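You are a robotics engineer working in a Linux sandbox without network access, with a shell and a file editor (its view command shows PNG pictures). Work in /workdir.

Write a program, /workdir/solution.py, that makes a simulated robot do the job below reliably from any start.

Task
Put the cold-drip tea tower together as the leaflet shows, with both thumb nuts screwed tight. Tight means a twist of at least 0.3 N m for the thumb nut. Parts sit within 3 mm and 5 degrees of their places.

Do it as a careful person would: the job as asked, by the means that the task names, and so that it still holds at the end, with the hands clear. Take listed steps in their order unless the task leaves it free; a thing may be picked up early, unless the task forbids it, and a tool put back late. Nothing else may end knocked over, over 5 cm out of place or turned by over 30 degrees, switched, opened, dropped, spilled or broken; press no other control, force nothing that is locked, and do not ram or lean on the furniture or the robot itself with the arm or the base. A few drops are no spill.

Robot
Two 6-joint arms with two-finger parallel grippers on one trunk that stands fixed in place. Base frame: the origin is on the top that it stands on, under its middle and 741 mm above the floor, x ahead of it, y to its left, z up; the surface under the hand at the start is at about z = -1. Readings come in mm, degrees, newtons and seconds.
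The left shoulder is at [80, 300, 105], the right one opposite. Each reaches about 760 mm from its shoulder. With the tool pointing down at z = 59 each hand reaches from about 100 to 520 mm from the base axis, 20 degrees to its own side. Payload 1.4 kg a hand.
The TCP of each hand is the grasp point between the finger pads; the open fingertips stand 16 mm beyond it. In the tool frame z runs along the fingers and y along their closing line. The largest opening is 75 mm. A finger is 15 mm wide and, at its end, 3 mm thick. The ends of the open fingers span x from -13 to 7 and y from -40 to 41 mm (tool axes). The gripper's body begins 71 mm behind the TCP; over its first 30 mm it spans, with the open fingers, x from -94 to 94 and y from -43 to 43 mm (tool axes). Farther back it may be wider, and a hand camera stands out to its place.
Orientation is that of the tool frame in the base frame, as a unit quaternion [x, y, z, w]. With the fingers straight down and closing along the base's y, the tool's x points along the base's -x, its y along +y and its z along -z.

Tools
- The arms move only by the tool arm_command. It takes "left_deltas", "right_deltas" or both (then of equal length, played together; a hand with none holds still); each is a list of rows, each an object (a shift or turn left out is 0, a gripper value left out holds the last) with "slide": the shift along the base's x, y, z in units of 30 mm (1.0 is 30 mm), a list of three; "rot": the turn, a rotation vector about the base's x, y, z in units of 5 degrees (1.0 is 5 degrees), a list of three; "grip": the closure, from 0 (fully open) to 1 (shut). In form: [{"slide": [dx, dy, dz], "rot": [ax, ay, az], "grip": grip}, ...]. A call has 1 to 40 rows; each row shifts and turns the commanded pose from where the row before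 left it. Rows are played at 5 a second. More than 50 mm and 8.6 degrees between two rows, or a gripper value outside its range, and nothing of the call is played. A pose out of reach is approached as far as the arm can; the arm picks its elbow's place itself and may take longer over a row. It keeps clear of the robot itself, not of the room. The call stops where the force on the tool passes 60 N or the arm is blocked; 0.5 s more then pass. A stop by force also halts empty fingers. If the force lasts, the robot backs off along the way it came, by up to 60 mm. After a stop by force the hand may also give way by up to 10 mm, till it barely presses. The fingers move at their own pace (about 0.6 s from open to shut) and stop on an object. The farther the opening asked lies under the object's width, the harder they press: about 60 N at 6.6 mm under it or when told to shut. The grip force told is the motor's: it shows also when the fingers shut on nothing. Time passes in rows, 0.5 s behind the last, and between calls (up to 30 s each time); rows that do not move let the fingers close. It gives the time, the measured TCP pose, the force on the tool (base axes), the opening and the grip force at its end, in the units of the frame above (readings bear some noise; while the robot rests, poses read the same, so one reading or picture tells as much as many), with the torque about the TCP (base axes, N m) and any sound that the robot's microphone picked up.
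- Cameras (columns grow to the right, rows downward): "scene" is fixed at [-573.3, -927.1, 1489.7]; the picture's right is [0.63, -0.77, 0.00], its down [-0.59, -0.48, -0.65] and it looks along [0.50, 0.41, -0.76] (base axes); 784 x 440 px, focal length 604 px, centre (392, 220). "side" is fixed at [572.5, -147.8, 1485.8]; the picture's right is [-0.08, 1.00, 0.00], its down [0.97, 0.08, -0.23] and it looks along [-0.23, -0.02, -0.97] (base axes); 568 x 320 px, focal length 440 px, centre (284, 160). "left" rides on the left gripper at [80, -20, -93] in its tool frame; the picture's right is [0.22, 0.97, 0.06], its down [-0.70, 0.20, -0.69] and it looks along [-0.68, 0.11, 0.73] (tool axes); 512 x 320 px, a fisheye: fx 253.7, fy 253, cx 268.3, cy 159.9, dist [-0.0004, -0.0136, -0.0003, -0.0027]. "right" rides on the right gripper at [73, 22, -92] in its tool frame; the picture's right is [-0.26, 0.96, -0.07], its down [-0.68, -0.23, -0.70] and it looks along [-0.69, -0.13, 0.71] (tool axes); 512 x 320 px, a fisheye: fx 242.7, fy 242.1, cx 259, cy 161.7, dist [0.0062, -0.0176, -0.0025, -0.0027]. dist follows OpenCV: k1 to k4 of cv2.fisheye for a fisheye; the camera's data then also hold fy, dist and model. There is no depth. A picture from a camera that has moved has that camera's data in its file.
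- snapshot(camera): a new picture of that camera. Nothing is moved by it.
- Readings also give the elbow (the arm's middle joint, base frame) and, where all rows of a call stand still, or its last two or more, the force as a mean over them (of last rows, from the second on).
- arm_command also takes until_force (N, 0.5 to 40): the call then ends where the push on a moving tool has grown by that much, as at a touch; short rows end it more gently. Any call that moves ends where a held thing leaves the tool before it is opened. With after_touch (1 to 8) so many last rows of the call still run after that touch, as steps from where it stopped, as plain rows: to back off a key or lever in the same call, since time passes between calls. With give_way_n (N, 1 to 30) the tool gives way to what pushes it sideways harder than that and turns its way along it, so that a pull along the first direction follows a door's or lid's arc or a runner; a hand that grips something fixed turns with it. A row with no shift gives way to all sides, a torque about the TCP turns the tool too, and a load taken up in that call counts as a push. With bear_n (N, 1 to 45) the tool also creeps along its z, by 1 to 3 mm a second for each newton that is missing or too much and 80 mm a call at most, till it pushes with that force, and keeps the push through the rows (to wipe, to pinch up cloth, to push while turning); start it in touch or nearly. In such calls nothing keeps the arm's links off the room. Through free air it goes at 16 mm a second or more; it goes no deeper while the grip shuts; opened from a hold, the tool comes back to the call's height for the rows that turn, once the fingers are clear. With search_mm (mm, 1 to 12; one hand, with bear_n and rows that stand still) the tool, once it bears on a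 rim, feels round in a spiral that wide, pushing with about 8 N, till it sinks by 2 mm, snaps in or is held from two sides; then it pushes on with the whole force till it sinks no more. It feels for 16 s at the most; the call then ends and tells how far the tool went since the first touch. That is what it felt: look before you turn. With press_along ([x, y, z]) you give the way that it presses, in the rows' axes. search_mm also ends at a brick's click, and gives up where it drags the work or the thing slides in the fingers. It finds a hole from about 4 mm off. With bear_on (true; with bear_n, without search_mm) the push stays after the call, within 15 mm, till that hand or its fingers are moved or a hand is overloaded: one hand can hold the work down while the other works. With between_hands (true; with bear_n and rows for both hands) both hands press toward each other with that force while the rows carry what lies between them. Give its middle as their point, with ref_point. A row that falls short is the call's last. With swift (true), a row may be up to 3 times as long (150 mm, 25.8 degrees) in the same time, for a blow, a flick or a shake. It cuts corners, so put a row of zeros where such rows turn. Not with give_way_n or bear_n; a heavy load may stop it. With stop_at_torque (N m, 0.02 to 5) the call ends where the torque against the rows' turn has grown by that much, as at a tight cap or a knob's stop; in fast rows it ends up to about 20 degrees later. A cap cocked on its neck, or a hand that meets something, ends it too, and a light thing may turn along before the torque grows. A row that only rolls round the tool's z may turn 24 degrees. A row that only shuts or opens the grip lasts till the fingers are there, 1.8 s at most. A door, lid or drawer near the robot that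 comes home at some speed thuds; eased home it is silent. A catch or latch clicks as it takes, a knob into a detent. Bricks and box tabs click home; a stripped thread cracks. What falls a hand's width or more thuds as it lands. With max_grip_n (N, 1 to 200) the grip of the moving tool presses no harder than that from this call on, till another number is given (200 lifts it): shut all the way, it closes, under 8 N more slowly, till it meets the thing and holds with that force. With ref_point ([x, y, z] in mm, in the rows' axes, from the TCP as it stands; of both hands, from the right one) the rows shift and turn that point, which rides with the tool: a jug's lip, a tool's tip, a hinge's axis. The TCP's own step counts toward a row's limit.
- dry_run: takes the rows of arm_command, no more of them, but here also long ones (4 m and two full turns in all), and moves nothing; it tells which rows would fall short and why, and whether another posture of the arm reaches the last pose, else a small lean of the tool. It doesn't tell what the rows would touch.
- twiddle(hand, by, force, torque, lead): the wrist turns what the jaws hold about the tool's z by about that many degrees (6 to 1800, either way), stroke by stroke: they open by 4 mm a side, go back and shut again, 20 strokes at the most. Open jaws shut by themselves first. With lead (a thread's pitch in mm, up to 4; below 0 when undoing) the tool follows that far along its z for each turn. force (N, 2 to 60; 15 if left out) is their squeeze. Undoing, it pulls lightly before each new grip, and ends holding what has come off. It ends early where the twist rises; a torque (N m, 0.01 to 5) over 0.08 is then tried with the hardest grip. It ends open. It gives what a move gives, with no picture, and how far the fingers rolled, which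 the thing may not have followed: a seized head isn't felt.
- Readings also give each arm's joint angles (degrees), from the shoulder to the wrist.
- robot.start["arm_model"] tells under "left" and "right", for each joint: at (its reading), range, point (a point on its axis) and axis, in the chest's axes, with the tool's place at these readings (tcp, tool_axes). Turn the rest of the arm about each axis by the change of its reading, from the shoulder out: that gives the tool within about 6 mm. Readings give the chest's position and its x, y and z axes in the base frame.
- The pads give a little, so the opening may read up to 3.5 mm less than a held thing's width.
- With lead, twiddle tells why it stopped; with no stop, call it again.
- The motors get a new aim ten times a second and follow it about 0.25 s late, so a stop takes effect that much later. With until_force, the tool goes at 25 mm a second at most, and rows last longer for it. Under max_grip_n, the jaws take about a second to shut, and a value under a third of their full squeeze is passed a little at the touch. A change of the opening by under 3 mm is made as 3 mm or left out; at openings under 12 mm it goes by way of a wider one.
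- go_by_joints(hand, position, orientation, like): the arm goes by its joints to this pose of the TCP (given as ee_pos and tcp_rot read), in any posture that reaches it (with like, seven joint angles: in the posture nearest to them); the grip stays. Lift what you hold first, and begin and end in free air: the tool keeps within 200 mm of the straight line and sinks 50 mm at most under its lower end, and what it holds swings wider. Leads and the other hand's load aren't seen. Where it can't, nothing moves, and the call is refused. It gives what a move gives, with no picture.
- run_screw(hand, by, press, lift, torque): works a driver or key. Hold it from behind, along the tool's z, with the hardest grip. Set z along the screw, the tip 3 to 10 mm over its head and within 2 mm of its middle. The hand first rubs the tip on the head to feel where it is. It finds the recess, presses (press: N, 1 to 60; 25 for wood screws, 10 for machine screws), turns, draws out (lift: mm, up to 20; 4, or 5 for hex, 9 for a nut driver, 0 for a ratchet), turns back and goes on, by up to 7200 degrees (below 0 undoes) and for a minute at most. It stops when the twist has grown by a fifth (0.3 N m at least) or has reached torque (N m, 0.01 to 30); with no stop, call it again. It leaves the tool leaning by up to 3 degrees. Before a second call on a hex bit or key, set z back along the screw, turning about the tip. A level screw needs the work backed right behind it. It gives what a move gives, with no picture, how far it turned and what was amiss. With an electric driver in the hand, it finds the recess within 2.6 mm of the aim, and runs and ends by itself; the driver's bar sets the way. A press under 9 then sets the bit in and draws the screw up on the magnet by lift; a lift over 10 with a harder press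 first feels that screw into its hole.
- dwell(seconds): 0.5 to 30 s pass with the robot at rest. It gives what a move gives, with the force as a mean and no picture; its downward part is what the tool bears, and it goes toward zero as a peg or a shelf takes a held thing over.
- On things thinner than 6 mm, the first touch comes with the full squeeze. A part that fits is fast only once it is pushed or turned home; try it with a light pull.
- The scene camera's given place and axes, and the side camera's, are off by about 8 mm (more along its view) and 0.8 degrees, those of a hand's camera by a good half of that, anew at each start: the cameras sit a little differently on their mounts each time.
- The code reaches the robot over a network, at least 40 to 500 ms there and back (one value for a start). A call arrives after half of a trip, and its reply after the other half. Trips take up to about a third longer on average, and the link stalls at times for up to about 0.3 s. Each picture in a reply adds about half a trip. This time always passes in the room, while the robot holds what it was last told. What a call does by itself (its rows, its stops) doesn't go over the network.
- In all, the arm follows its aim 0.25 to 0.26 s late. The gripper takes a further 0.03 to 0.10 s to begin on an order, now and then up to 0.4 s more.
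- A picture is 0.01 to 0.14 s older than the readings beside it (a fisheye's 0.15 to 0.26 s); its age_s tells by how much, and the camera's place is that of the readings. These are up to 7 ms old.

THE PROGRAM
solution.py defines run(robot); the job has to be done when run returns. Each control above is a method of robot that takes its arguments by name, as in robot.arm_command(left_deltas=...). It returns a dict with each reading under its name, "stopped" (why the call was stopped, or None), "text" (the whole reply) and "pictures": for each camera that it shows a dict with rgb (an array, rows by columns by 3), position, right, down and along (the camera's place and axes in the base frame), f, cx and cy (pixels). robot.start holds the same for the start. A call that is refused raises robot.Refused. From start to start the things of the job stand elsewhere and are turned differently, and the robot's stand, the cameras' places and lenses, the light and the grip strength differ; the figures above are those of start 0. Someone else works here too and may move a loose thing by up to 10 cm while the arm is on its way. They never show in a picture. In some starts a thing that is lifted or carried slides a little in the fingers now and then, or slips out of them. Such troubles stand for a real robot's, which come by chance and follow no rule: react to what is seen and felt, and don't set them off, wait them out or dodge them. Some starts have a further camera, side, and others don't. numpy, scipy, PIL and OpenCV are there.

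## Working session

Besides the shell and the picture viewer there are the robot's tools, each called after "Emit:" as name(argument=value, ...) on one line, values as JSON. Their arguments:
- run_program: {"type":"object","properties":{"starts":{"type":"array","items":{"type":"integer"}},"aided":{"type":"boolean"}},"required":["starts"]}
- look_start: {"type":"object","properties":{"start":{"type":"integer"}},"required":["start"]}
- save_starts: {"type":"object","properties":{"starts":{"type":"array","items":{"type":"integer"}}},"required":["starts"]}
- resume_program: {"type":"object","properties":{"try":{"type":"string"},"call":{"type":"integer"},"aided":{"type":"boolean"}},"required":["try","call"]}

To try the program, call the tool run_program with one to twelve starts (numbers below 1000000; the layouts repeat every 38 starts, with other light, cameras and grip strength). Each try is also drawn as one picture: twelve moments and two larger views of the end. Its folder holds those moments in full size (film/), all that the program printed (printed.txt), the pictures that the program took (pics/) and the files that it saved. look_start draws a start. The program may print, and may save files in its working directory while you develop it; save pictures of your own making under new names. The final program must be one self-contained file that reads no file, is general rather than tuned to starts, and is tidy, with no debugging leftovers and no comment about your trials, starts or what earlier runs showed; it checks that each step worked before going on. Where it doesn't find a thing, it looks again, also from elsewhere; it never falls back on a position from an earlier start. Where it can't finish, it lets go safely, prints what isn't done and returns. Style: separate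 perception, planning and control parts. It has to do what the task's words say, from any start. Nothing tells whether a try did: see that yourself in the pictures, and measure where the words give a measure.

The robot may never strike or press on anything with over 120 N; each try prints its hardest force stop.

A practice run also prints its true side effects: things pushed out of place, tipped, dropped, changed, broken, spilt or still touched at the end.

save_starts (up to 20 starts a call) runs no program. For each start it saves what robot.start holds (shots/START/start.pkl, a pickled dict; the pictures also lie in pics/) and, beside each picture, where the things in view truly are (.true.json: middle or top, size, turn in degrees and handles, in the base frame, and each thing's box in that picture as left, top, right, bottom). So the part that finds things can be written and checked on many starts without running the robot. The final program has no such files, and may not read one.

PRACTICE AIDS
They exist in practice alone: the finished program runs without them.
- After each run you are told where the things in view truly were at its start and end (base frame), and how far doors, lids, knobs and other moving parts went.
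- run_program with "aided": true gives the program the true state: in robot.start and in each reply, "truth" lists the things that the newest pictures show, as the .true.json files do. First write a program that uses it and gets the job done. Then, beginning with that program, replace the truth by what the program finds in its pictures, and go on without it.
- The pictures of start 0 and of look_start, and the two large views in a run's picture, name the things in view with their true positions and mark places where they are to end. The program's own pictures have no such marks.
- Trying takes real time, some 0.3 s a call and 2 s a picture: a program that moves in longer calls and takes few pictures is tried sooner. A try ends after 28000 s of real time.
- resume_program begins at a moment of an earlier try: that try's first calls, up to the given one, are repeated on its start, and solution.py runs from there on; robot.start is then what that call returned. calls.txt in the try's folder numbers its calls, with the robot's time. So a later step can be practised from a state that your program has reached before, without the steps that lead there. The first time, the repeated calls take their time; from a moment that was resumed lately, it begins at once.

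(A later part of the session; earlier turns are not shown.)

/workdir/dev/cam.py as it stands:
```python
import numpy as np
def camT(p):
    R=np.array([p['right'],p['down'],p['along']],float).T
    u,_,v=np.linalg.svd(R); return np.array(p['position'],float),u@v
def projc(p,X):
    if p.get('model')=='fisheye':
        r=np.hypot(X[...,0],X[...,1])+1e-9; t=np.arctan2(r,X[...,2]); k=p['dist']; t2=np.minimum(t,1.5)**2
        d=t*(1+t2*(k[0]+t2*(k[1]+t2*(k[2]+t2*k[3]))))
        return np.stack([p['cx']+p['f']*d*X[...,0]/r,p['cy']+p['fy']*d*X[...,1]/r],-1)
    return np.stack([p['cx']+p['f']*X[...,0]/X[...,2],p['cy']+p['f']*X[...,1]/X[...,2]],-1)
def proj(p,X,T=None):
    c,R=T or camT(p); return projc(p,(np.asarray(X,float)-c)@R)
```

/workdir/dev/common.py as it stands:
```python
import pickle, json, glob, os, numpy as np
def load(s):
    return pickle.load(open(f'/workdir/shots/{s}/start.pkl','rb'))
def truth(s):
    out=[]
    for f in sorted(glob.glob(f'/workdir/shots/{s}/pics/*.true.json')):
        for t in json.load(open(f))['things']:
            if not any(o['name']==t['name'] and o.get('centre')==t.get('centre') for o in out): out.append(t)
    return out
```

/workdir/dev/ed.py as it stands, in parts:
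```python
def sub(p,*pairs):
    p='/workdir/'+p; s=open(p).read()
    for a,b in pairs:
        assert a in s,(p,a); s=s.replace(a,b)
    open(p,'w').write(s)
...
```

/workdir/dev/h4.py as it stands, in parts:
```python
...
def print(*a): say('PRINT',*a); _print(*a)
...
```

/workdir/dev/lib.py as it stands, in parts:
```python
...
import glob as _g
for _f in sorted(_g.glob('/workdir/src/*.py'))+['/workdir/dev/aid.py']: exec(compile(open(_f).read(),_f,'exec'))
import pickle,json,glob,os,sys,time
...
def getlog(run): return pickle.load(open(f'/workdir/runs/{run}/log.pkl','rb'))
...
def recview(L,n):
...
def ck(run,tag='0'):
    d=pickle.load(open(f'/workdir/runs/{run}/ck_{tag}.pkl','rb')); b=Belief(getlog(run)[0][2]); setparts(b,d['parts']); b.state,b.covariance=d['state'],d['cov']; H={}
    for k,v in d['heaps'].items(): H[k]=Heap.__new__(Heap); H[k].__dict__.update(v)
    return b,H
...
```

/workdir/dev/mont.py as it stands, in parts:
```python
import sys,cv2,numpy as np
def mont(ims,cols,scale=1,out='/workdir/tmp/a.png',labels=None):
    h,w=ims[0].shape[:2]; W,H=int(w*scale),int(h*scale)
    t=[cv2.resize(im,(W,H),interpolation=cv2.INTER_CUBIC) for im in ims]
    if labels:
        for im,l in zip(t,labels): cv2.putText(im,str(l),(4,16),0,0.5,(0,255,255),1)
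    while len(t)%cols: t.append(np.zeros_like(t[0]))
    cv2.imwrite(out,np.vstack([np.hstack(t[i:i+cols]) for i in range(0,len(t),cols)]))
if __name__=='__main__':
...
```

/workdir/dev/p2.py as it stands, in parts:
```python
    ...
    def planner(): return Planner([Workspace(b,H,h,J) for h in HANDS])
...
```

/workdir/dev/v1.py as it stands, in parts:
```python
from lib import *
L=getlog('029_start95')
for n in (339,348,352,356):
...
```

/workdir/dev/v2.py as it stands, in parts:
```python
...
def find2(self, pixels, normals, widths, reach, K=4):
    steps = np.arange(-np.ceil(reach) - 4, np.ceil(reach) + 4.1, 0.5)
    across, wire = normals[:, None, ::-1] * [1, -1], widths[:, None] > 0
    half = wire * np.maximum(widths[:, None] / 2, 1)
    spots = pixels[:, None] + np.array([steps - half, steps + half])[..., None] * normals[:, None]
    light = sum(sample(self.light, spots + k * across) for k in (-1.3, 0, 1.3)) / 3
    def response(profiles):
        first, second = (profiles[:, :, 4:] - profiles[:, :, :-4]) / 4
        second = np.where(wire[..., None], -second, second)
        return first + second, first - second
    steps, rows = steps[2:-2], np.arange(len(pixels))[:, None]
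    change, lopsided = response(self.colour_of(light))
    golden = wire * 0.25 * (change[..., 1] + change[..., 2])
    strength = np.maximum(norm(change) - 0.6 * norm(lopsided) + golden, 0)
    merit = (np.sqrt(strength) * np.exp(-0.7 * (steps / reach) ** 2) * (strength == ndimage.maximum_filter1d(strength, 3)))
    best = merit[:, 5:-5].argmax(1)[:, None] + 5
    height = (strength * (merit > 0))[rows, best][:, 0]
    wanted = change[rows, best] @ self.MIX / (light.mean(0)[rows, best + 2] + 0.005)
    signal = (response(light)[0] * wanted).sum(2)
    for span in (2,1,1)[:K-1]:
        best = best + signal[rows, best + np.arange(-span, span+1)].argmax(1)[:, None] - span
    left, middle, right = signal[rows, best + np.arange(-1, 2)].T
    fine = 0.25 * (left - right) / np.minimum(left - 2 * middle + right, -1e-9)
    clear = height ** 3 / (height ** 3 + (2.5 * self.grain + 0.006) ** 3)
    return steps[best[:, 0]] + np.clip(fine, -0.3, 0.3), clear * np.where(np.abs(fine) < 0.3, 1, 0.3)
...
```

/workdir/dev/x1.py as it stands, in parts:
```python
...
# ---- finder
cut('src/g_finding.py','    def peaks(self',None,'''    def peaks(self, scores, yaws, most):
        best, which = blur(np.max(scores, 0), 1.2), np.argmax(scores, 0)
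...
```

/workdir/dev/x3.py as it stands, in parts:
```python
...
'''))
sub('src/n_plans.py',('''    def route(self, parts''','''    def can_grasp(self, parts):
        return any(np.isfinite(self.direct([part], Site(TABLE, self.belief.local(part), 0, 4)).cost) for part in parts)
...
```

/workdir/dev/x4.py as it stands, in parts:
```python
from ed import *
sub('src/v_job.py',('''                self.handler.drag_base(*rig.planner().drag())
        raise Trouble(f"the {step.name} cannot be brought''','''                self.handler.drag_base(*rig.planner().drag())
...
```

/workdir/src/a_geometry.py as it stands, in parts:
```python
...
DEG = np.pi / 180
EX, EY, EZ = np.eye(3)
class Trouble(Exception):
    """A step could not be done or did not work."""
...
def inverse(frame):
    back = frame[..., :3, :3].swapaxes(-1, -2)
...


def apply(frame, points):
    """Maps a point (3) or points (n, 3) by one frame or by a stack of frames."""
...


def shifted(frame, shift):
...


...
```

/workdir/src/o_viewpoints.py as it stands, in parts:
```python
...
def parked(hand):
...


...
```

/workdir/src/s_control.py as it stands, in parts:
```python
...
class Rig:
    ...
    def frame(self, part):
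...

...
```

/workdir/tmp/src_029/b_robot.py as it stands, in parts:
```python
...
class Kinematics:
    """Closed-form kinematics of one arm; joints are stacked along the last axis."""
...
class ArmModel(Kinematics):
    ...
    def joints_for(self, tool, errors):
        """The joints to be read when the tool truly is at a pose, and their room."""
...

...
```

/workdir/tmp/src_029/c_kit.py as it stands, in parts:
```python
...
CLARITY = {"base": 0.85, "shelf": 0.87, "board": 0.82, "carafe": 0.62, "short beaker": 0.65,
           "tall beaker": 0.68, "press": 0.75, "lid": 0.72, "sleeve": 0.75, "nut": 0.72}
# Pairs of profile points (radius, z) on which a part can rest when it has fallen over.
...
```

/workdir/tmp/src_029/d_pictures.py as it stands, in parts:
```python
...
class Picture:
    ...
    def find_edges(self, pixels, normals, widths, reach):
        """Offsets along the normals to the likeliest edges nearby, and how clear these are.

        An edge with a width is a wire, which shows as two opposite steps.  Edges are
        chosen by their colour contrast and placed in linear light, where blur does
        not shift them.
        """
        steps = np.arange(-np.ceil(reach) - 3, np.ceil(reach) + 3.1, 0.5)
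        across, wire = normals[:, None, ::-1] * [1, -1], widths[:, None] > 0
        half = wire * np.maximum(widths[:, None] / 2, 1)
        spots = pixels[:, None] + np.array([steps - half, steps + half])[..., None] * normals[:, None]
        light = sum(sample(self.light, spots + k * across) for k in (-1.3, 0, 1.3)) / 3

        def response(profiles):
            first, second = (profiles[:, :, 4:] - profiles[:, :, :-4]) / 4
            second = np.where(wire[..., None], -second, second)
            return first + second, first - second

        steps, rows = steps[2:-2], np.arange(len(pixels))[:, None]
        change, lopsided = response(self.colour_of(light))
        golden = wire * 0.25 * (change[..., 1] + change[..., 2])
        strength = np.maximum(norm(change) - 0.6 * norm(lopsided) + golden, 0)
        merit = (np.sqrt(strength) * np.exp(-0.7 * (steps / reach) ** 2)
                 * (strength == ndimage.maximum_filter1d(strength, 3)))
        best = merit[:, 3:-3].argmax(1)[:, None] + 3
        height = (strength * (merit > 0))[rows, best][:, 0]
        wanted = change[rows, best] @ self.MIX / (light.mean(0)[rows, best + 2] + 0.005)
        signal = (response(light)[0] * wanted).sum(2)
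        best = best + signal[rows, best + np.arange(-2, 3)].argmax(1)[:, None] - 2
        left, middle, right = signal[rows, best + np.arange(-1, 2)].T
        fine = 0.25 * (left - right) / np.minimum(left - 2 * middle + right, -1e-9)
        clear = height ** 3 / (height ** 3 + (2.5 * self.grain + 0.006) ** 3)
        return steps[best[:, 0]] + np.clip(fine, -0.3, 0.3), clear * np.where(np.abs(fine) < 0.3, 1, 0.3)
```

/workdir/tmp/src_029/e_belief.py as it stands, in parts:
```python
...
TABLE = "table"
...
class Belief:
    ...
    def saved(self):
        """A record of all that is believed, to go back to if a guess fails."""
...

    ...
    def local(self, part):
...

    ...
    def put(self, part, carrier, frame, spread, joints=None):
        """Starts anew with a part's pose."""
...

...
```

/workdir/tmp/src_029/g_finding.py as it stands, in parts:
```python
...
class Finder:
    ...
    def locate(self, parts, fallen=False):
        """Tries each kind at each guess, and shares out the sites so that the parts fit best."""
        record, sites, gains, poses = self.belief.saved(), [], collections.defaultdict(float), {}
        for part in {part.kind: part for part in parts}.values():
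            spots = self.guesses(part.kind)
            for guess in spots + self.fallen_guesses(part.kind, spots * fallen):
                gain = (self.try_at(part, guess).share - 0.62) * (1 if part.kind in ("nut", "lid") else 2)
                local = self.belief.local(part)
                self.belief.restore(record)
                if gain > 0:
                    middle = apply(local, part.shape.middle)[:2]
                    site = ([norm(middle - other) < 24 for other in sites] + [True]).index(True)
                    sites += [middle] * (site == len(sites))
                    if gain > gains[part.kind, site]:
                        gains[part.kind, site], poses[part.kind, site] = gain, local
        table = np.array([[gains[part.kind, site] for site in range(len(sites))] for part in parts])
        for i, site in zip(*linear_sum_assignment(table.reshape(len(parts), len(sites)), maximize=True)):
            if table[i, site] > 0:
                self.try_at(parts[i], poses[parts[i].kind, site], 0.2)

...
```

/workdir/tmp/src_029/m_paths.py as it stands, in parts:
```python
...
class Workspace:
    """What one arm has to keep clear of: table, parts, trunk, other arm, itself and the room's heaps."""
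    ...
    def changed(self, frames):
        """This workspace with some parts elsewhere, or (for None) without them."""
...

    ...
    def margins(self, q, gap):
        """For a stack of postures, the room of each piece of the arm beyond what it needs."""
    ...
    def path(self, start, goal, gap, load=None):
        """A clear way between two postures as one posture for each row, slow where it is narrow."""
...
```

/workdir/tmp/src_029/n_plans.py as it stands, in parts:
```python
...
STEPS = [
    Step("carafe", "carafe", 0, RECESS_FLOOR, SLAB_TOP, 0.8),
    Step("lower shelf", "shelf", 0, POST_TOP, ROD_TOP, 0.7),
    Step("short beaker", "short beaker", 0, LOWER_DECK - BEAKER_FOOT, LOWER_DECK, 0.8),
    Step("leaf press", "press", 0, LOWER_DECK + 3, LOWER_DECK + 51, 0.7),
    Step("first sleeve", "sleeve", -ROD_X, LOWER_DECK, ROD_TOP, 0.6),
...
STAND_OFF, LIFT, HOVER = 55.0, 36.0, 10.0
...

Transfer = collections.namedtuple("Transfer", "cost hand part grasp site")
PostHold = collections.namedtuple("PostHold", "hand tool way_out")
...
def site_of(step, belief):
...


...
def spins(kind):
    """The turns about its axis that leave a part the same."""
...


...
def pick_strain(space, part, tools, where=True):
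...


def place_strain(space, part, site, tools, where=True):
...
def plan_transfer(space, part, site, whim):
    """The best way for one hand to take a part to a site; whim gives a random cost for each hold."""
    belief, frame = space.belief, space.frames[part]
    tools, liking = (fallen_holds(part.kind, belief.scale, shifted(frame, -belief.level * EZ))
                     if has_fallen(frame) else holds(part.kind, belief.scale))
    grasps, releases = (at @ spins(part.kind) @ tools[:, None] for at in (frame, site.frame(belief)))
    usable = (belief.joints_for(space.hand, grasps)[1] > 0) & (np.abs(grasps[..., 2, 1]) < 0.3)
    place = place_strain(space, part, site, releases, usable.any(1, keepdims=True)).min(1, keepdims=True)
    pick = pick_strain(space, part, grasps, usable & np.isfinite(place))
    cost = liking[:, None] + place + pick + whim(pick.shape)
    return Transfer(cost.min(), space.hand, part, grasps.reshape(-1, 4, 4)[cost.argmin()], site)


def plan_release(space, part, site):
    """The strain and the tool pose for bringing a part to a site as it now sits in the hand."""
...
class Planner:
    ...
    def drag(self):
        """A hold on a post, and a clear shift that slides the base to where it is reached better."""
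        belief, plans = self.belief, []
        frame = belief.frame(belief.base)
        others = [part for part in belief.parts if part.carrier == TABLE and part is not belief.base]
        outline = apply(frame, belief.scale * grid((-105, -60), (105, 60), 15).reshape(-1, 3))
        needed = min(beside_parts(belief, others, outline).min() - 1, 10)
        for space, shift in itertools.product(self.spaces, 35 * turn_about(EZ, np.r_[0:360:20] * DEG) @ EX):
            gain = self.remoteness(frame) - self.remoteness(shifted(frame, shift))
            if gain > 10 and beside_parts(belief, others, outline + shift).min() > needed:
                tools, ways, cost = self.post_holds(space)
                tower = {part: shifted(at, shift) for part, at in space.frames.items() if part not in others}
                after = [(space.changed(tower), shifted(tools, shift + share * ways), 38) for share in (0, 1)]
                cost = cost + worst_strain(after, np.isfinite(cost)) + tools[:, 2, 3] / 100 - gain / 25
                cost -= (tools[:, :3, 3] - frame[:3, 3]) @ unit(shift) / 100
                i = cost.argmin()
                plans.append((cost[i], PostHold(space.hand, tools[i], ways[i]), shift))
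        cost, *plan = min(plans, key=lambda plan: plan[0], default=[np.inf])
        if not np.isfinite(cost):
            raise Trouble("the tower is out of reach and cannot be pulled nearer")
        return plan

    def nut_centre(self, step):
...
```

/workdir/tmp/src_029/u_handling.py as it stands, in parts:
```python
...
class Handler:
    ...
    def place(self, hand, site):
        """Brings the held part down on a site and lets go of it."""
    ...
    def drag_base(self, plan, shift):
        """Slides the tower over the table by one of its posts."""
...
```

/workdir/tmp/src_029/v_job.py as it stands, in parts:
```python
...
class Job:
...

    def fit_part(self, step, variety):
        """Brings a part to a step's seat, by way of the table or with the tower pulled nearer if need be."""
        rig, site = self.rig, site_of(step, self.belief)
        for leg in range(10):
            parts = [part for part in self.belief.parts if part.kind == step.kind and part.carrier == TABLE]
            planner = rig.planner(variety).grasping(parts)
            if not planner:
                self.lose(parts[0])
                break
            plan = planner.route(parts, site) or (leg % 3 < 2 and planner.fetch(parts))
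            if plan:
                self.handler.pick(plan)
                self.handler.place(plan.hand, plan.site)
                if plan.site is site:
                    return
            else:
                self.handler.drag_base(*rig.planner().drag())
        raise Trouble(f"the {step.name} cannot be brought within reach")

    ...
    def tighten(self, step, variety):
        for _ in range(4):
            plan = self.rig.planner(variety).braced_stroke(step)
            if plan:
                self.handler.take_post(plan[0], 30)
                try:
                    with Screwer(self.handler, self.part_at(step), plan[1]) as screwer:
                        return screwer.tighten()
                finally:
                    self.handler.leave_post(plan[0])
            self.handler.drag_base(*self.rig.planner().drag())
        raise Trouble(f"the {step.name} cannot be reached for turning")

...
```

```bash
cd /workdir && cat src/m_paths.py && cat dev/g4.py dev/p2.py
```

```text
# =============================================================================
# Planning: obstacles and paths
# =============================================================================

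def sphere_distance(points, spheres):
    """The distance from each point to the nearest of some spheres."""
    centres = spheres[..., :3]
    square = (norm(points)[..., None] ** 2 - 2 * points @ centres.swapaxes(-1, -2)
              + norm(centres)[..., None, :] ** 2)
    return (np.sqrt(np.abs(square)) - spheres[..., None, :, 3]).min(-1)


class Workspace:
    """What one arm has to keep clear of: table, parts, trunk, other arm, itself and the room's heaps."""

    # The room for fingertips, fingers, palm with camera, arm, hand against own arm, and all against heaps.
    NEEDED = np.array([0.5, 1.5, 3.0, 12.0, 10.0, 1.0])
    WELCOME = np.array([4.0, 6.0, 10.0, 20.0, 15.0, 12.0])
    # The further room for these on the way; then for a carried part, for it against heaps,
    # for both over the table, and for the joints.
    ON_THE_WAY = np.array([24, 24, 24, 18, 4, 12, 24, 12, 115, 0.0])
    FAR = 70.0

    def __init__(self, belief, heaps, hand, joints):
        self.belief, self.heaps, self.hand, self.leeway = belief, heaps, hand, 0.0
        self.frames = {part: belief.frame(part, joints) for part in belief.parts if part.carrier != hand}
        self.spheres = self.robot_spheres(joints[other_hand(hand)])

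    def robot_spheres(self, other_joints):
        links = self.belief.links(other_hand(self.hand), other_joints)
        return np.r_[TRUNK_BODY, arm_body(links) + [0, 0, 0, 26], moved(links[-1], ROUGH_HAND_BODY) + [0, 0, 0, 8]]

    def with_other(self, joints):
        """This workspace with the other arm in another posture."""
        other = copy.copy(self)
        other.spheres = self.robot_spheres(joints)
        return other

    def with_leeway(self, leeway):
        """This workspace with the heaps, whose size is a cautious guess, taken to be smaller."""
        other = copy.copy(self)
        other.leeway = leeway
        return other

    def changed(self, frames):
        """This workspace with some parts elsewhere, or (for None) without them."""
        other = copy.copy(self)
        other.frames = {part: at for part, at in {**self.frames, **frames}.items() if at is not None}
        return other

    def room(self, spheres):
        """The distances from each sphere to the nearest solid and to the nearest heap."""
        points, scale = spheres[..., :3].reshape(-1, 3), self.belief.scale
        best = np.minimum(foot_distance(points), sphere_distance(points, self.spheres))
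        best = np.minimum(best, points[:, 2] - self.belief.level)
        for part, frame in self.frames.items():
            local = (points - frame[:3, 3]) @ frame[:3, :3] / scale
            near = (norm(local[:, :2]) < part.shape.radius + self.FAR) & (local[:, 2] < part.shape.height + self.FAR)
            if near.any():
                best[near] = np.minimum(best[near], scale * part.shape.distance(local[near]))
        heaps = np.min([heap.distance(points) for heap in self.heaps], 0) + self.leeway
        return np.reshape([best, heaps], (2,) + spheres.shape[:-1]) - spheres[..., 3]

    def margins(self, q, gap):
        """For a stack of postures, the room of each piece of the arm beyond what it needs."""
        links, spheres = self.belief.links(self.hand, q), self.belief.hand_body(self.hand, gap)
        hand, arm = moved(links[-1], spheres), arm_body(links)
        room, heaps = self.room(np.concatenate([hand, arm[:, 2:]], 1))
        group = np.full(room.shape[1], 3)
        group[:len(spheres)] = np.digitize(-spheres[:, 2], [0, 70])
        rough = hand[:, spheres[:, 3] > 9]
        rough = np.concatenate([rough, hand[:, [0, len(FINGER_BODY)]]], 1)
        own = (sphere_distance(rough[..., :3], arm[:, :13]) - rough[..., 3]).min(1)
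        return np.stack([room[:, group == i].min(1) for i in range(4)] + [own, heaps.min(1)], 1) - self.NEEDED

    def strain(self, tools, gap, where=True):
        """How awkward it is to have the tool at these poses; infinite where it cannot be."""
        q, room = self.belief.joints_for(self.hand, tools)
        reached = np.flatnonzero((room > 0.5 * DEG) & where)
        cost = np.full(room.size, np.inf)
        for some in np.array_split(reached, len(reached) // 300 + 1) if len(reached) else []:
            margins = self.margins(q.reshape(-1, 6)[some], gap)
            tight = np.exp(-np.c_[margins.clip(0) / self.WELCOME, room.ravel()[some] / (5 * DEG)])
            cost[some] = np.where(margins.min(1) > 0, tight.sum(1) + 3 * tight.max(1) ** 6, np.inf)
        return cost.reshape(room.shape)

    def stretch(self, tools):
        """A cost for a nearly straight elbow, with which the hand wavers in fine moves."""
        elbow = self.belief.joints_for(self.hand, tools)[0][..., 2]
        return 1.5 * np.exp(-((elbow - 28 * DEG) / (15 * DEG)) ** 2)

    def clearance(self, q, gap, load):
        """The margins of postures on the way; load holds the spheres of a carried part in the tool frame."""
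        model, carried = self.belief.models[self.hand], np.full((len(q), 2), 999.0)
        links = self.belief.links(self.hand, q)
        spheres = moved(links[-1], ROUGH_HAND_BODY if load is None else load)
        if load is not None:
            own = sphere_distance(spheres[..., :3], arm_body(links)[:, :13]) - spheres[..., 3]
            carried = np.minimum(self.room(spheres), own).min(2).T
        back, spare = model.solve(model.tool(q))
        spare = np.where(np.abs(back - q).max(1) < 1e-3, 300 * spare, -99)
        return np.c_[self.margins(q, gap), carried, spheres[..., 2].min(1), spare]

    def path(self, start, goal, gap, load=None):
        """A clear way between two postures as one posture for each row, slow where it is narrow."""
        clearance = functools.partial(self.clearance, gap=gap, load=load)
        for share, slope, tries in ((1, 0.3, 250), (0.8, 0.15, 400), (0.5, 0.06, 600)):
            corners = PathFinder(clearance, start, goal, share * self.ON_THE_WAY, slope).find(tries)
            if corners is not None:
                line, bends = densified(corners)
                pace = np.clip(6 + 0.9 * clearance(line)[:, [0, 1, 2, 3, 6]].min(1), 6, 45 if load is None else 32)
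                return timed(self.belief.models[self.hand], line, np.minimum(pace, 9 / (bends + 0.01)))
        return None


JOINT_LEVER = np.array([500.0, 500, 400, 260, 200, 130])


def joint_distance(a, b):
    """About how far the hand travels between two postures."""
    return norm((a - b) * JOINT_LEVER)


def densified(corners):
    """Closely spaced postures along a path, and how sharply it bends at each."""
    line = np.concatenate([corners[:1]] + [np.linspace(a, b, 2 + int(joint_distance(a, b) / 8))[1:]
                                           for a, b in zip(corners, corners[1:])])
    ways = unit(np.diff(line, axis=0) * JOINT_LEVER)
    return line, np.r_[1.3, norm(np.diff(ways, axis=0)), 1.3]


def timed(model, line, pace, speed_up=9.0):
    """Postures a row apart along a line, within a pace (mm a row) at each point and eased between them."""
    tools = model.tool(line)
    steps = np.array([step_between(*pair) for pair in zip(tools, tools[1:])])
    lengths = np.max([norm(steps[:, :3]), 340 * norm(steps[:, 3:]), joint_distance(line[1:], line[:-1]) / 1.5], 0)
    along = np.r_[0, np.cumsum(lengths)]
    pace = np.sqrt((pace ** 2 + 2 * speed_up * np.abs(along - along[:, None])).min(1))
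    rows = np.r_[0, np.cumsum(lengths * 2 / (pace[1:] + pace[:-1]))]
    ticks = np.linspace(0, rows[-1], 2 + int(rows[-1]))[1:]
    return np.array([np.interp(ticks, rows, joint) for joint in line.T]).T


class PathFinder:
    """Finds a joint path by growing trees from both ends, then shortens it."""

    def __init__(self, clearance, start, goal, margins, slope):
        self.clearance, self.margins, self.slope = clearance, margins, slope
        self.ends, self.rng = np.array([start, goal]), np.random.default_rng(0)
        self.end_room = clearance(self.ends) - 1

    def free(self, a, b):
        """The clear stretch from a towards b; less room is asked near the path's ends."""
        line = np.linspace(a, b, 2 + int(joint_distance(a, b) / 12))
        away = np.maximum(joint_distance(line[:, None], self.ends) - 15, 0)
        needed = np.minimum(self.margins, (self.end_room + self.slope * away[..., None]).min(1))
        blocked = np.flatnonzero((self.clearance(line) < needed).any(1))
        return (True, b) if not len(blocked) else (False, line[max(blocked[0] - 2, 0)])

    def grow(self, tree, target):
        nodes = np.array([node for node, _ in tree])
        nearest = int(np.argmin(joint_distance(nodes, target)))
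        reached, end = self.free(nodes[nearest], target)
        if not reached and joint_distance(end, nodes[nearest]) < 10:
            return None
        tree.append((end, nearest))
        return reached

    def find(self, tries):
        if self.free(*self.ends)[0]:
            return list(self.ends)
        trees = [[(end, -1)] for end in self.ends]
        for attempt in range(tries):
            near, far = trees[attempt % 2], trees[1 - attempt % 2]
            centre = near[self.rng.integers(len(near))][0]
            spread = self.rng.choice([40, 100, 220]) / JOINT_LEVER
            target = np.clip(self.rng.normal(centre, spread), Kinematics.LOW, Kinematics.HIGH)
            if self.grow(near, target) is not None and self.grow(far, near[-1][0]):
                return self.shorten(self.branch(trees[0])[::-1] + self.branch(trees[1])[1:])
        return None

    @staticmethod
    def branch(tree):
        path, index = [], len(tree) - 1
        while index >= 0:
            node, index = tree[index]
            path.append(node)
        return path

    def shorten(self, path):
        for _ in range(40):
            if len(path) < 3:
                break
            i, j = np.sort(self.rng.choice(len(path) - 1, 2, replace=False))
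            s, t = np.clip(self.rng.uniform(-0.3, 1.3, 2), 0, 1)
            a, b = path[i] + s * (path[i + 1] - path[i]), path[j] + t * (path[j + 1] - path[j])
            if self.free(a, b)[0]:
                path = path[:i + 1] + [a] * int(s > 0) + [b] * int(t < 1) + path[j + 1:]
        return path
from g3 import *
for run in sys.argv[1:]:
    L=getlog(run); n0=pickle.load(open('../runs/%s/ck_0.pkl'%run,'rb'))['n']; N=[i for i,e in enumerate(L) if 'rec' in e[2] and i<=n0]; print(run,end=' '); detect(L,N)
from lib import *
np.set_printoptions(precision=0)
def check(b,H,label):
    J={h:parked(h) for h in HANDS}; t0=time.time(); out=[]
    def planner(): return Planner([Workspace(b,H,h,J) for h in HANDS])
    def drag():
        ph,sh=planner().drag(); b.put(b.base,TABLE,shifted(b.frame(b.base),sh),np.zeros(6)); out.append('DRAG'+ph.hand[0])
    try:
      for step in STEPS:
        ps=[p for p in b.kit if p.kind==step.kind and p.carrier==TABLE]; site=site_of(step,b)
        if not ps: p=[p for p in b.kit if p.kind==step.kind and not p.located][0]
        for k in range(6 if ps else 0):
            G=planner().grasping(ps); P=G and G.route(ps,site); out+=['NOGRASP'] if not G else ['lee%d'%G.spaces[0].leeway]*(G.spaces[0].leeway>0)
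            if P is None: out.append(step.name); drag(); continue
            p=P.part
            if P.site is site: out.append('%s%.1f'%(P.hand[0],P.cost)); break
            out.append('relay:'+step.kind); b.put(p,TABLE,P.site.frame(b),np.zeros(6))
        else:
            if ps: out.append('FAIL')
        b.put(p,b.base,site.frame(b),np.zeros(6))
        for k in range(5 if step.kind=='nut' else 0):
            F=planner().free_stroke(step); out.append("free%s%.0f"%(F.hand[0],(F.first-F.last)/DEG) if F else "nofree"); S=planner().braced_stroke(step)
            if S: out.append('[%s %.0f t%.0f h%.0f%s]'%(S[1].hand[0],(S[1].first-S[1].last)/DEG,S[1].tilt/DEG,S[0].tool[2,3],' same' if norm(S[0].tool[:2,3]-b.frame(p)[:2,3])<50 else '')); break
            out.append('screw'); drag()
    except Trouble as e: out.append('FAIL '+str(e))
    print(label,*out,'%.0fs'%(time.time()-t0),flush=True)
if __name__=='__main__':
  for a in sys.argv[1:]:
    if 'start' in a: b,H=ck(os.path.basename(a)); H=list(H.values())
    else: s0,T,b,H=world(int(a))
    check(b,H,a)
```

```bash
cd /workdir && for r in runs/02[6789]_start*/; do grep -E "^STEP|^pick" $r/notes.txt | awk -v r=$r '/^STEP/{s=$2" "$3} /^pick/{if($6>3.0) print r, s, $2,$4,$6}'; done | column -t | head -120; grep -h "as it is held" -c runs/02[6789]_start*/notes.txt | tr '\n' ' '
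```

```text
0 0 0 0 0 0 0 0 0 0 0 0 0 0 0 0 0 0 2 0 0 0 4 0 0 0 0 0 0 0 0 0 0 0 0 0 0 0 0 0 0 0 0 0 0 0 0 6 bash: column: command not found
```

```bash
cd /workdir && for r in runs/02[89]_start*/; do grep -E "^STEP|^pick" $r/notes.txt | awk -v r=${r:5:11} '/^STEP/{s=$2" "$3} /^pick/{if($6>3.0) print r, s, $2,$4,$6}'; done | paste - - - ; grep "as it is held" runs/02[67]_start*/notes.txt; cd dev; cat > v3.py <<'E'
from lib import *
L=getlog('029_start95'); _,H=ck('029_start95','1'); H=list(H.values())
for n in (117,171,229):
    b,v=recview(L,n); sp=Workspace(b,H,'left',{**v.joints,'right':parked('right')}); p=[p for p in b.kit if p.carrier=='left'][0]; site=site_of(STEPS[1],b)
    T=site.frame(b)@spins('shelf')@inverse(b.local(p)); print(n,b.frame(b.base)[:3,3],place_strain(sp,p,site,T))
    for z in np.linspace(site.drop+HOVER,0,6):
        q,room=b.joints_for('left',shifted(T,z*EZ)); i=room.argmax(); print('  ',int(z),room/DEG,q[i]/DEG,sp.changed({p:None}).margins(q[i:i+1],21))
print(Kinematics.LOW/DEG,Kinematics.HIGH/DEG)
E
python v3.py
```

```text
028_start55 lower shelf left 40 3.5	028_start55 second thumb left 50 4.2	028_start57 lower shelf left 45 4.2
028_start57 lower shelf left 45 4.1	028_start57 leaf press right 12 5.1	028_start57 upper shelf left 20 5.6
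028_start57 upper shelf left 45 3.6	028_start58 lower shelf left 35 3.2	028_start58 second sleeve left 55 4.1
028_start58 second thumb left 35 4.7	028_start59 upper shelf right 45 4.5	028_start61 first sleeve left 5 3.5
028_start62 upper shelf left 30 4.6	028_start62 second thumb left 45 3.3	029_start45 second thumb right 45 3.2
029_start65 upper shelf left 45 4.0	029_start67 leaf press right 35 3.1	029_start67 lid t1550 right 25 4.7
029_start68 carafe t139 right 5 4.4	029_start70 upper shelf left 25 4.4	029_start70 lid t1310 right 25 4.3
029_start73 second thumb left 45 3.2	029_start74 lower shelf left 40 3.9	029_start74 lower shelf left 40 3.9
029_start74 upper shelf left 40 4.0	029_start74 first thumb left 35 4.3	029_start74 lid t1464 right 55 3.9
029_start75 lower shelf right 40 3.5	029_start75 upper shelf right 40 3.1	029_start75 second thumb right 45 3.5
029_start95 lower shelf left 45 4.0	029_start95 lower shelf left 45 4.1	029_start95 lower shelf left 45 4.2
029_start95 lower shelf left 45 4.6	029_start95 lower shelf left 45 5.5	029_start95 lower shelf left 45 4.6
029_start95 lower shelf left 45 5.1		
runs/027_start18/notes.txt:PRINT leaf press: the press cannot be put in place as it is held
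runs/027_start18/notes.txt:PRINT second sleeve: the sleeve cannot be put in place as it is held
runs/027_start7/notes.txt:PRINT lower shelf: the shelf cannot be put in place as it is held
runs/027_start7/notes.txt:PRINT lower shelf: the shelf cannot be put in place as it is held
runs/027_start7/notes.txt:PRINT lower shelf: the shelf cannot be put in place as it is held
runs/027_start7/notes.txt:PRINT lower shelf: the shelf cannot be put in place as it is held
117 [490.93  23.45  -2.64] [inf inf]
   138 [   0.28 -123.64] [-32.42  34.58  28.87  70.85  -8.04  -6.33] [[ 55.56  66.21  79.45  72.53  26.77 254.36]]
   110 [   7.17 -114.87] [-32.43  26.65  49.51  58.11  -8.05  -6.33] [[ 52.4   50.52  52.36  77.39  35.15 242.81]]
   82 [  11.24 -106.76] [-32.44  23.04  61.7   49.52  -8.06  -6.34] [[ 52.47  36.55  31.52  79.34  40.02 231.36]]
   55 [ 14.37 -99.31] [-32.45  21.01  71.08  42.17  -8.06  -6.35] [[ 52.54  34.57  20.5   80.37  43.66 224.25]]
   27 [ 16.95 -92.51] [-32.46  19.99  78.82  35.44  -8.07  -6.35] [[ 43.17  34.54  20.31  80.86  46.56 213.74]]
   0 [ 19.15 -86.38] [-32.47  19.77  85.41  29.07  -8.07  -6.36] [[ 15.52  27.58  20.3   80.97  48.91 203.26]]
171 [490.8   23.33  -2.67] [inf inf]
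   138 [  -0.24 -123.78] [-34.86  35.28  27.31  73.26 -17.02 -16.11] [[ 62.58  68.04  66.6   71.78  25.19 255.01]]
   110 [   6.97 -115.01] [-34.87  26.89  48.89  60.05 -17.03 -16.12] [[ 59.79  45.58  47.2   77.16  34.12 243.56]]
   82 [  11.09 -106.89] [-34.89  23.21  61.24  51.39 -17.03 -16.12] [[ 59.85  30.17  24.12  79.24  39.18 232.11]]
   55 [ 14.24 -99.43] [-34.9   21.13  70.69  44.   -17.04 -16.13] [[ 59.92  27.98  10.77  80.32  42.97 225.88]]
   27 [ 16.84 -92.63] [-34.91  20.08  78.49  37.25 -17.05 -16.14] [[ 43.16  27.94  10.57  80.85  46.   220.97]]
   0 [ 19.05 -86.48] [-34.92  19.84  85.11  30.87 -17.06 -16.15] [[ 15.5   27.46  10.55  80.97  48.46 211.94]]
229 [490.78  23.16  -2.68] [inf 3.4]
   138 [-123.31    1.1 ] [-34.9   33.46  31.27  70.67 -17.16 -15.88] [[ 61.68  66.21  65.34  73.05  26.99 254.02]]
   110 [-114.6     7.53] [-34.91  26.21  50.55  58.62 -17.17 -15.89] [[ 59.36  44.08  45.22  77.6   34.95 242.57]]
   83 [-106.54   11.51] [-34.92  22.76  62.46  50.16 -17.18 -15.9 ] [[ 59.42  29.55  22.5   79.52  39.8  231.12]]
   55 [-99.14  14.59] [-34.93  20.81  71.7   42.87 -17.19 -15.91] [[ 59.49  27.99  10.55  80.53  43.47 224.96]]
   27 [-92.4   17.14] [-34.94  19.86  79.35  36.17 -17.19 -15.92] [[ 41.34  27.96  10.51  81.    46.41 220.45]]
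   0 [-86.32  19.31] [-34.95  19.69  85.87  29.82 -17.2  -15.93] [[ 13.67  25.57  10.5   81.08  48.8  210.9 ]]
[-146.  -86.    4.  -87.  -80. -116.] [146. 116. 172.  87.  80. 116.]
```

```bash
cd /workdir && cat > tmp/ed1.py <<'E'
import sys; sys.path.insert(0,'/workdir/dev')
from ed import *
sub('src/d_pictures.py',
("steps = np.arange(-np.ceil(reach) - 3, np.ceil(reach) + 3.1, 0.5)","steps = np.arange(-np.ceil(reach) - 4, np.ceil(reach) + 4.1, 0.5)"),
("best = merit[:, 3:-3].argmax(1)[:, None] + 3","best = merit[:, 5:-5].argmax(1)[:, None] + 5"),
("""        best = best + signal[rows, best + np.arange(-2, 3)].argmax(1)[:, None] - 2
""","""        for span in (2, 1, 1):
            best = best + signal[rows, best + np.arange(-span, span + 1)].argmax(1)[:, None] - span
"""))
sub('src/g_finding.py',
("""        record, sites, gains, poses = self.belief.saved(), [], collections.defaultdict(float), {}
""","""        record, gains, poses = self.belief.saved(), collections.defaultdict(float), {}
        taken = [apply(self.belief.local(other), other.shape.middle)[:2] for other in self.belief.parts
                 if other.carrier == TABLE and other.shape.radius < 50]
        sites = list(taken)
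"""),
("""                    if gain > gains[part.kind, site]:
""","""                    if gain > gains[part.kind, site] and site >= len(taken):
"""))
sub('src/n_plans.py',
('"cost hand part grasp site")','"cost hand part grasp site slack")'),
("""    place = place_strain(space, part, site, releases, usable.any(1, keepdims=True)).min(1, keepdims=True)
    pick = pick_strain(space, part, grasps, usable & np.isfinite(place))
    cost = liking[:, None] + place + pick + whim(pick.shape)
    return Transfer(cost.min(), space.hand, part, grasps.reshape(-1, 4, 4)[cost.argmin()], site)
""","""    place = place_strain(space, part, site, releases, usable.any(1, keepdims=True))
    pick = pick_strain(space, part, grasps, usable & np.isfinite(place).any(1, keepdims=True))
    cost = (liking + place.min(1))[:, None] + pick + whim(pick.shape)
    i, j = np.unravel_index(cost.argmin(), cost.shape)
    highest = shifted(releases[i, place[i].argmin()], (site.drop + HOVER) * EZ)
    return Transfer(cost[i, j], space.hand, part, grasps[i, j], site, belief.joints_for(space.hand, highest)[1])
"""),
('''        """A hold on a post, and a clear shift that slides the base to where it is reached better."""''',
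 '''        """A hold on a post and a clear shift that slides the base to where it is reached better, if any."""'''),
("""        if not np.isfinite(cost):
            raise Trouble("the tower is out of reach and cannot be pulled nearer")
        return plan
""","""        return plan if np.isfinite(cost) else None
"""))
sub('src/v_job.py',
("""            if plan:
                self.handler.pick(plan)
                self.handler.place(plan.hand, plan.site)
                if plan.site is site:
                    return
            else:
                self.handler.drag_base(*rig.planner().drag())
""","""            at_ease = plan and (plan.site is not site or plan.slack > 3 * DEG)
            if not at_ease and self.pull_nearer():
                continue
            if not plan:
                break
            self.handler.pick(plan)
            self.handler.place(plan.hand, plan.site)
            if plan.site is site:
                return
"""),
("""            self.handler.drag_base(*self.rig.planner().drag())
        raise Trouble(f"the {step.name} cannot be reached for turning")""",
"""            if not self.pull_nearer():
                break
        raise Trouble(f"the {step.name} cannot be reached for turning")"""),
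("""    def fit_part(self, step, variety):
""","""    def pull_nearer(self):
        \"\"\"Slides the tower a little towards the arms, and tells whether there was a way to.\"\"\"
        plan = self.rig.planner().drag()
        if plan:
            self.handler.drag_base(*plan)
        return bool(plan)

    def fit_part(self, step, variety):
"""))
sub('dev/p2.py',("ph,sh=planner().drag(); b.put(","D=planner().drag()\n        if not D: out.append('NODRAG'); return False\n        ph,sh=D; b.put("),("out.append('DRAG'+ph.hand[0])","out.append('DRAG'+ph.hand[0]); return True"),
("            p=P.part\n","            p=P.part\n            if P.site is site and P.slack<3*DEG:\n                out.append('slack:%s%.1f'%(step.name,P.slack/DEG))\n                if drag(): continue\n"))
E
python tmp/ed1.py; grep -n "CLARITY =" -A2 src/c_kit.py; sed -i 's/"sleeve": 0.75, "nut": 0.72/"sleeve": 0.79, "nut": 0.75/' src/c_kit.py;  grep -n "CLARITY =" -A2 src/c_kit.py; cd dev; (python p2.py $(cd ../runs; ls -d 028_start*/ | tr -d /) > ../tmp/p2a.txt 2>&1 & python p2.py $(cd ../runs; ls -d 029_start*/ | tr -d /) > ../tmp/p2b.txt 2>&1; wait); cat ../tmp/p2a.txt ../tmp/p2b.txt | sed -E 's/free[lr][0-9]+ //g; s/\[[^]]*\]/S/g'
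```

```text
254:CLARITY = {"base": 0.85, "shelf": 0.87, "board": 0.82, "carafe": 0.62, "short beaker": 0.65,
255-           "tall beaker": 0.68, "press": 0.75, "lid": 0.72, "sleeve": 0.75, "nut": 0.72}
256-# Pairs of profile points (radius, z) on which a part can rest when it has fallen over.
254:CLARITY = {"base": 0.85, "shelf": 0.87, "board": 0.82, "carafe": 0.62, "short beaker": 0.65,
255-           "tall beaker": 0.68, "press": 0.75, "lid": 0.72, "sleeve": 0.79, "nut": 0.75}
256-# Pairs of profile points (radius, z) on which a part can rest when it has fallen over.
028_start52 l1.7 l2.2 l1.4 l1.0 l1.5 l1.4 l2.1 l1.6 S l1.6 S l1.3 l2.0 24s
028_start53 r1.5 l2.2 r1.2 r0.9 l1.5 l1.5 l2.2 l1.7 S l1.6 S r1.3 slack:lid2.3 DRAGr r3.5 32s
028_start54 r1.5 slack:lower shelf2.4 DRAGl r2.5 r1.2 r1.1 l1.5 l1.5 l2.2 l1.6 S l1.7 S r1.3 r1.9 34s
028_start55 r1.7 l3.9 r1.2 r1.1 r1.9 r1.5 r3.5 r2.0 S lee6 l3.0 S r1.5 r2.3 23s
028_start56 r1.4 l2.3 l1.4 r1.0 l1.5 slack:second sleeve1.7 DRAGl l1.6 l2.1 l1.6 S l1.7 S r1.2 l2.3 33s
028_start57 l1.8 lower shelf DRAGl l3.9 r1.6 r1.4 l1.5 slack:second sleeve3.0 DRAGr l1.7 relay:shelf l3.1 l1.7 S second thumb nut DRAGl l2.8 S l1.7 lid DRAGr slack:lid0.8 DRAGr slack:lid1.0 DRAGr r2.3 104s
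028_start58 r1.7 slack:lower shelf0.8 DRAGr slack:lower shelf2.2 DRAGr l2.3 l1.2 r0.9 l1.4 slack:second sleeve2.4 DRAGl l1.5 l2.1 l1.6 S l1.7 S l1.4 l2.0 48s
028_start59 l1.7 l2.5 r1.3 r1.1 l1.4 l1.4 relay:shelf l2.3 l1.7 S l2.9 S l1.6 slack:lid2.9 DRAGl r2.6 38s
028_start60 r1.7 l2.4 r1.2 r0.9 l1.4 l1.4 l2.2 l1.7 S l1.7 S r1.4 r2.0 25s
028_start61 r1.7 l2.5 r1.2 r0.9 relay:sleeve l1.7 l2.0 r2.3 l2.2 S l1.7 S r1.3 r1.9 31s
028_start62 l1.7 l2.9 r1.3 r1.0 l2.1 l1.5 relay:shelf r2.5 l2.4 S l3.3 S r1.6 r2.2 35s
028_start63 r2.0 r2.3 r1.2 r1.1 l1.5 l1.5 l2.3 l2.4 S r2.9 S r1.5 r1.9 26s
029_start45 r1.7 r2.3 r1.4 r1.0 l1.5 r1.7 r2.4 r1.9 S lee6 r2.8 S r1.6 r1.9 24s
029_start65 r1.6 r2.5 r1.1 r1.1 r1.6 l1.5 slack:upper shelf2.3 DRAGl l3.1 r1.9 S l1.7 S r1.3 r1.9 36s
029_start66 r1.5 slack:lower shelf2.2 DRAGl r2.5 r2.8 r0.9 l2.0 l1.5 l2.8 r1.9 S l1.7 S r1.3 r1.9 26s
029_start67 r1.5 r2.6 r1.2 r3.0 r1.7 r1.6 r2.5 r2.4 S r1.7 screw DRAGl S r1.2 relay:lid r2.2 36s
029_start68 relay:carafe l1.8 l2.6 l1.3 l1.2 l1.6 l1.5 l2.4 l2.4 S l3.1 S l1.3 l2.3 26s
029_start69 r1.5 r2.5 r1.2 r1.0 l1.6 l1.6 r2.6 r1.6 S l2.1 S r1.2 l2.2 25s
029_start70 r1.7 slack:lower shelf1.7 DRAGr l2.6 r1.2 r1.0 l1.4 l1.4 relay:shelf r2.2 l1.6 S l1.7 S r1.7 relay:lid r2.0 31s
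029_start73 l1.7 l2.6 l1.2 l1.0 l1.4 l1.6 l2.6 l1.6 S slack:second thumb nut2.9 DRAGl l2.0 S r1.8 l2.2 37s
029_start74 r1.7 slack:lower shelf1.5 NODRAG l3.9 r1.2 r1.0 l2.5 l1.4 slack:upper shelf1.5 DRAGr l3.0 first thumb nut DRAGr l4.6 S l1.9 S r1.7 l3.1 52s
029_start75 r1.9 r3.5 r1.6 r1.1 r1.5 r2.3 r2.9 r1.7 S second thumb nut DRAGr slack:second thumb nut2.6 DRAGl r3.4 S r1.4 r2.4 42s
029_start77 r1.5 slack:lower shelf2.4 DRAGl l2.4 r1.2 r0.9 l1.5 l1.4 l2.4 l2.0 S l1.7 S l1.7 r1.9 31s
029_start95 l1.8 lower shelf DRAGl l3.8 r1.6 r1.5 l1.4 l2.0 relay:shelf l3.8 l2.0 S second thumb nut DRAGl second thumb nut DRAGl l2.8 S l1.7 l5.8 75s
```

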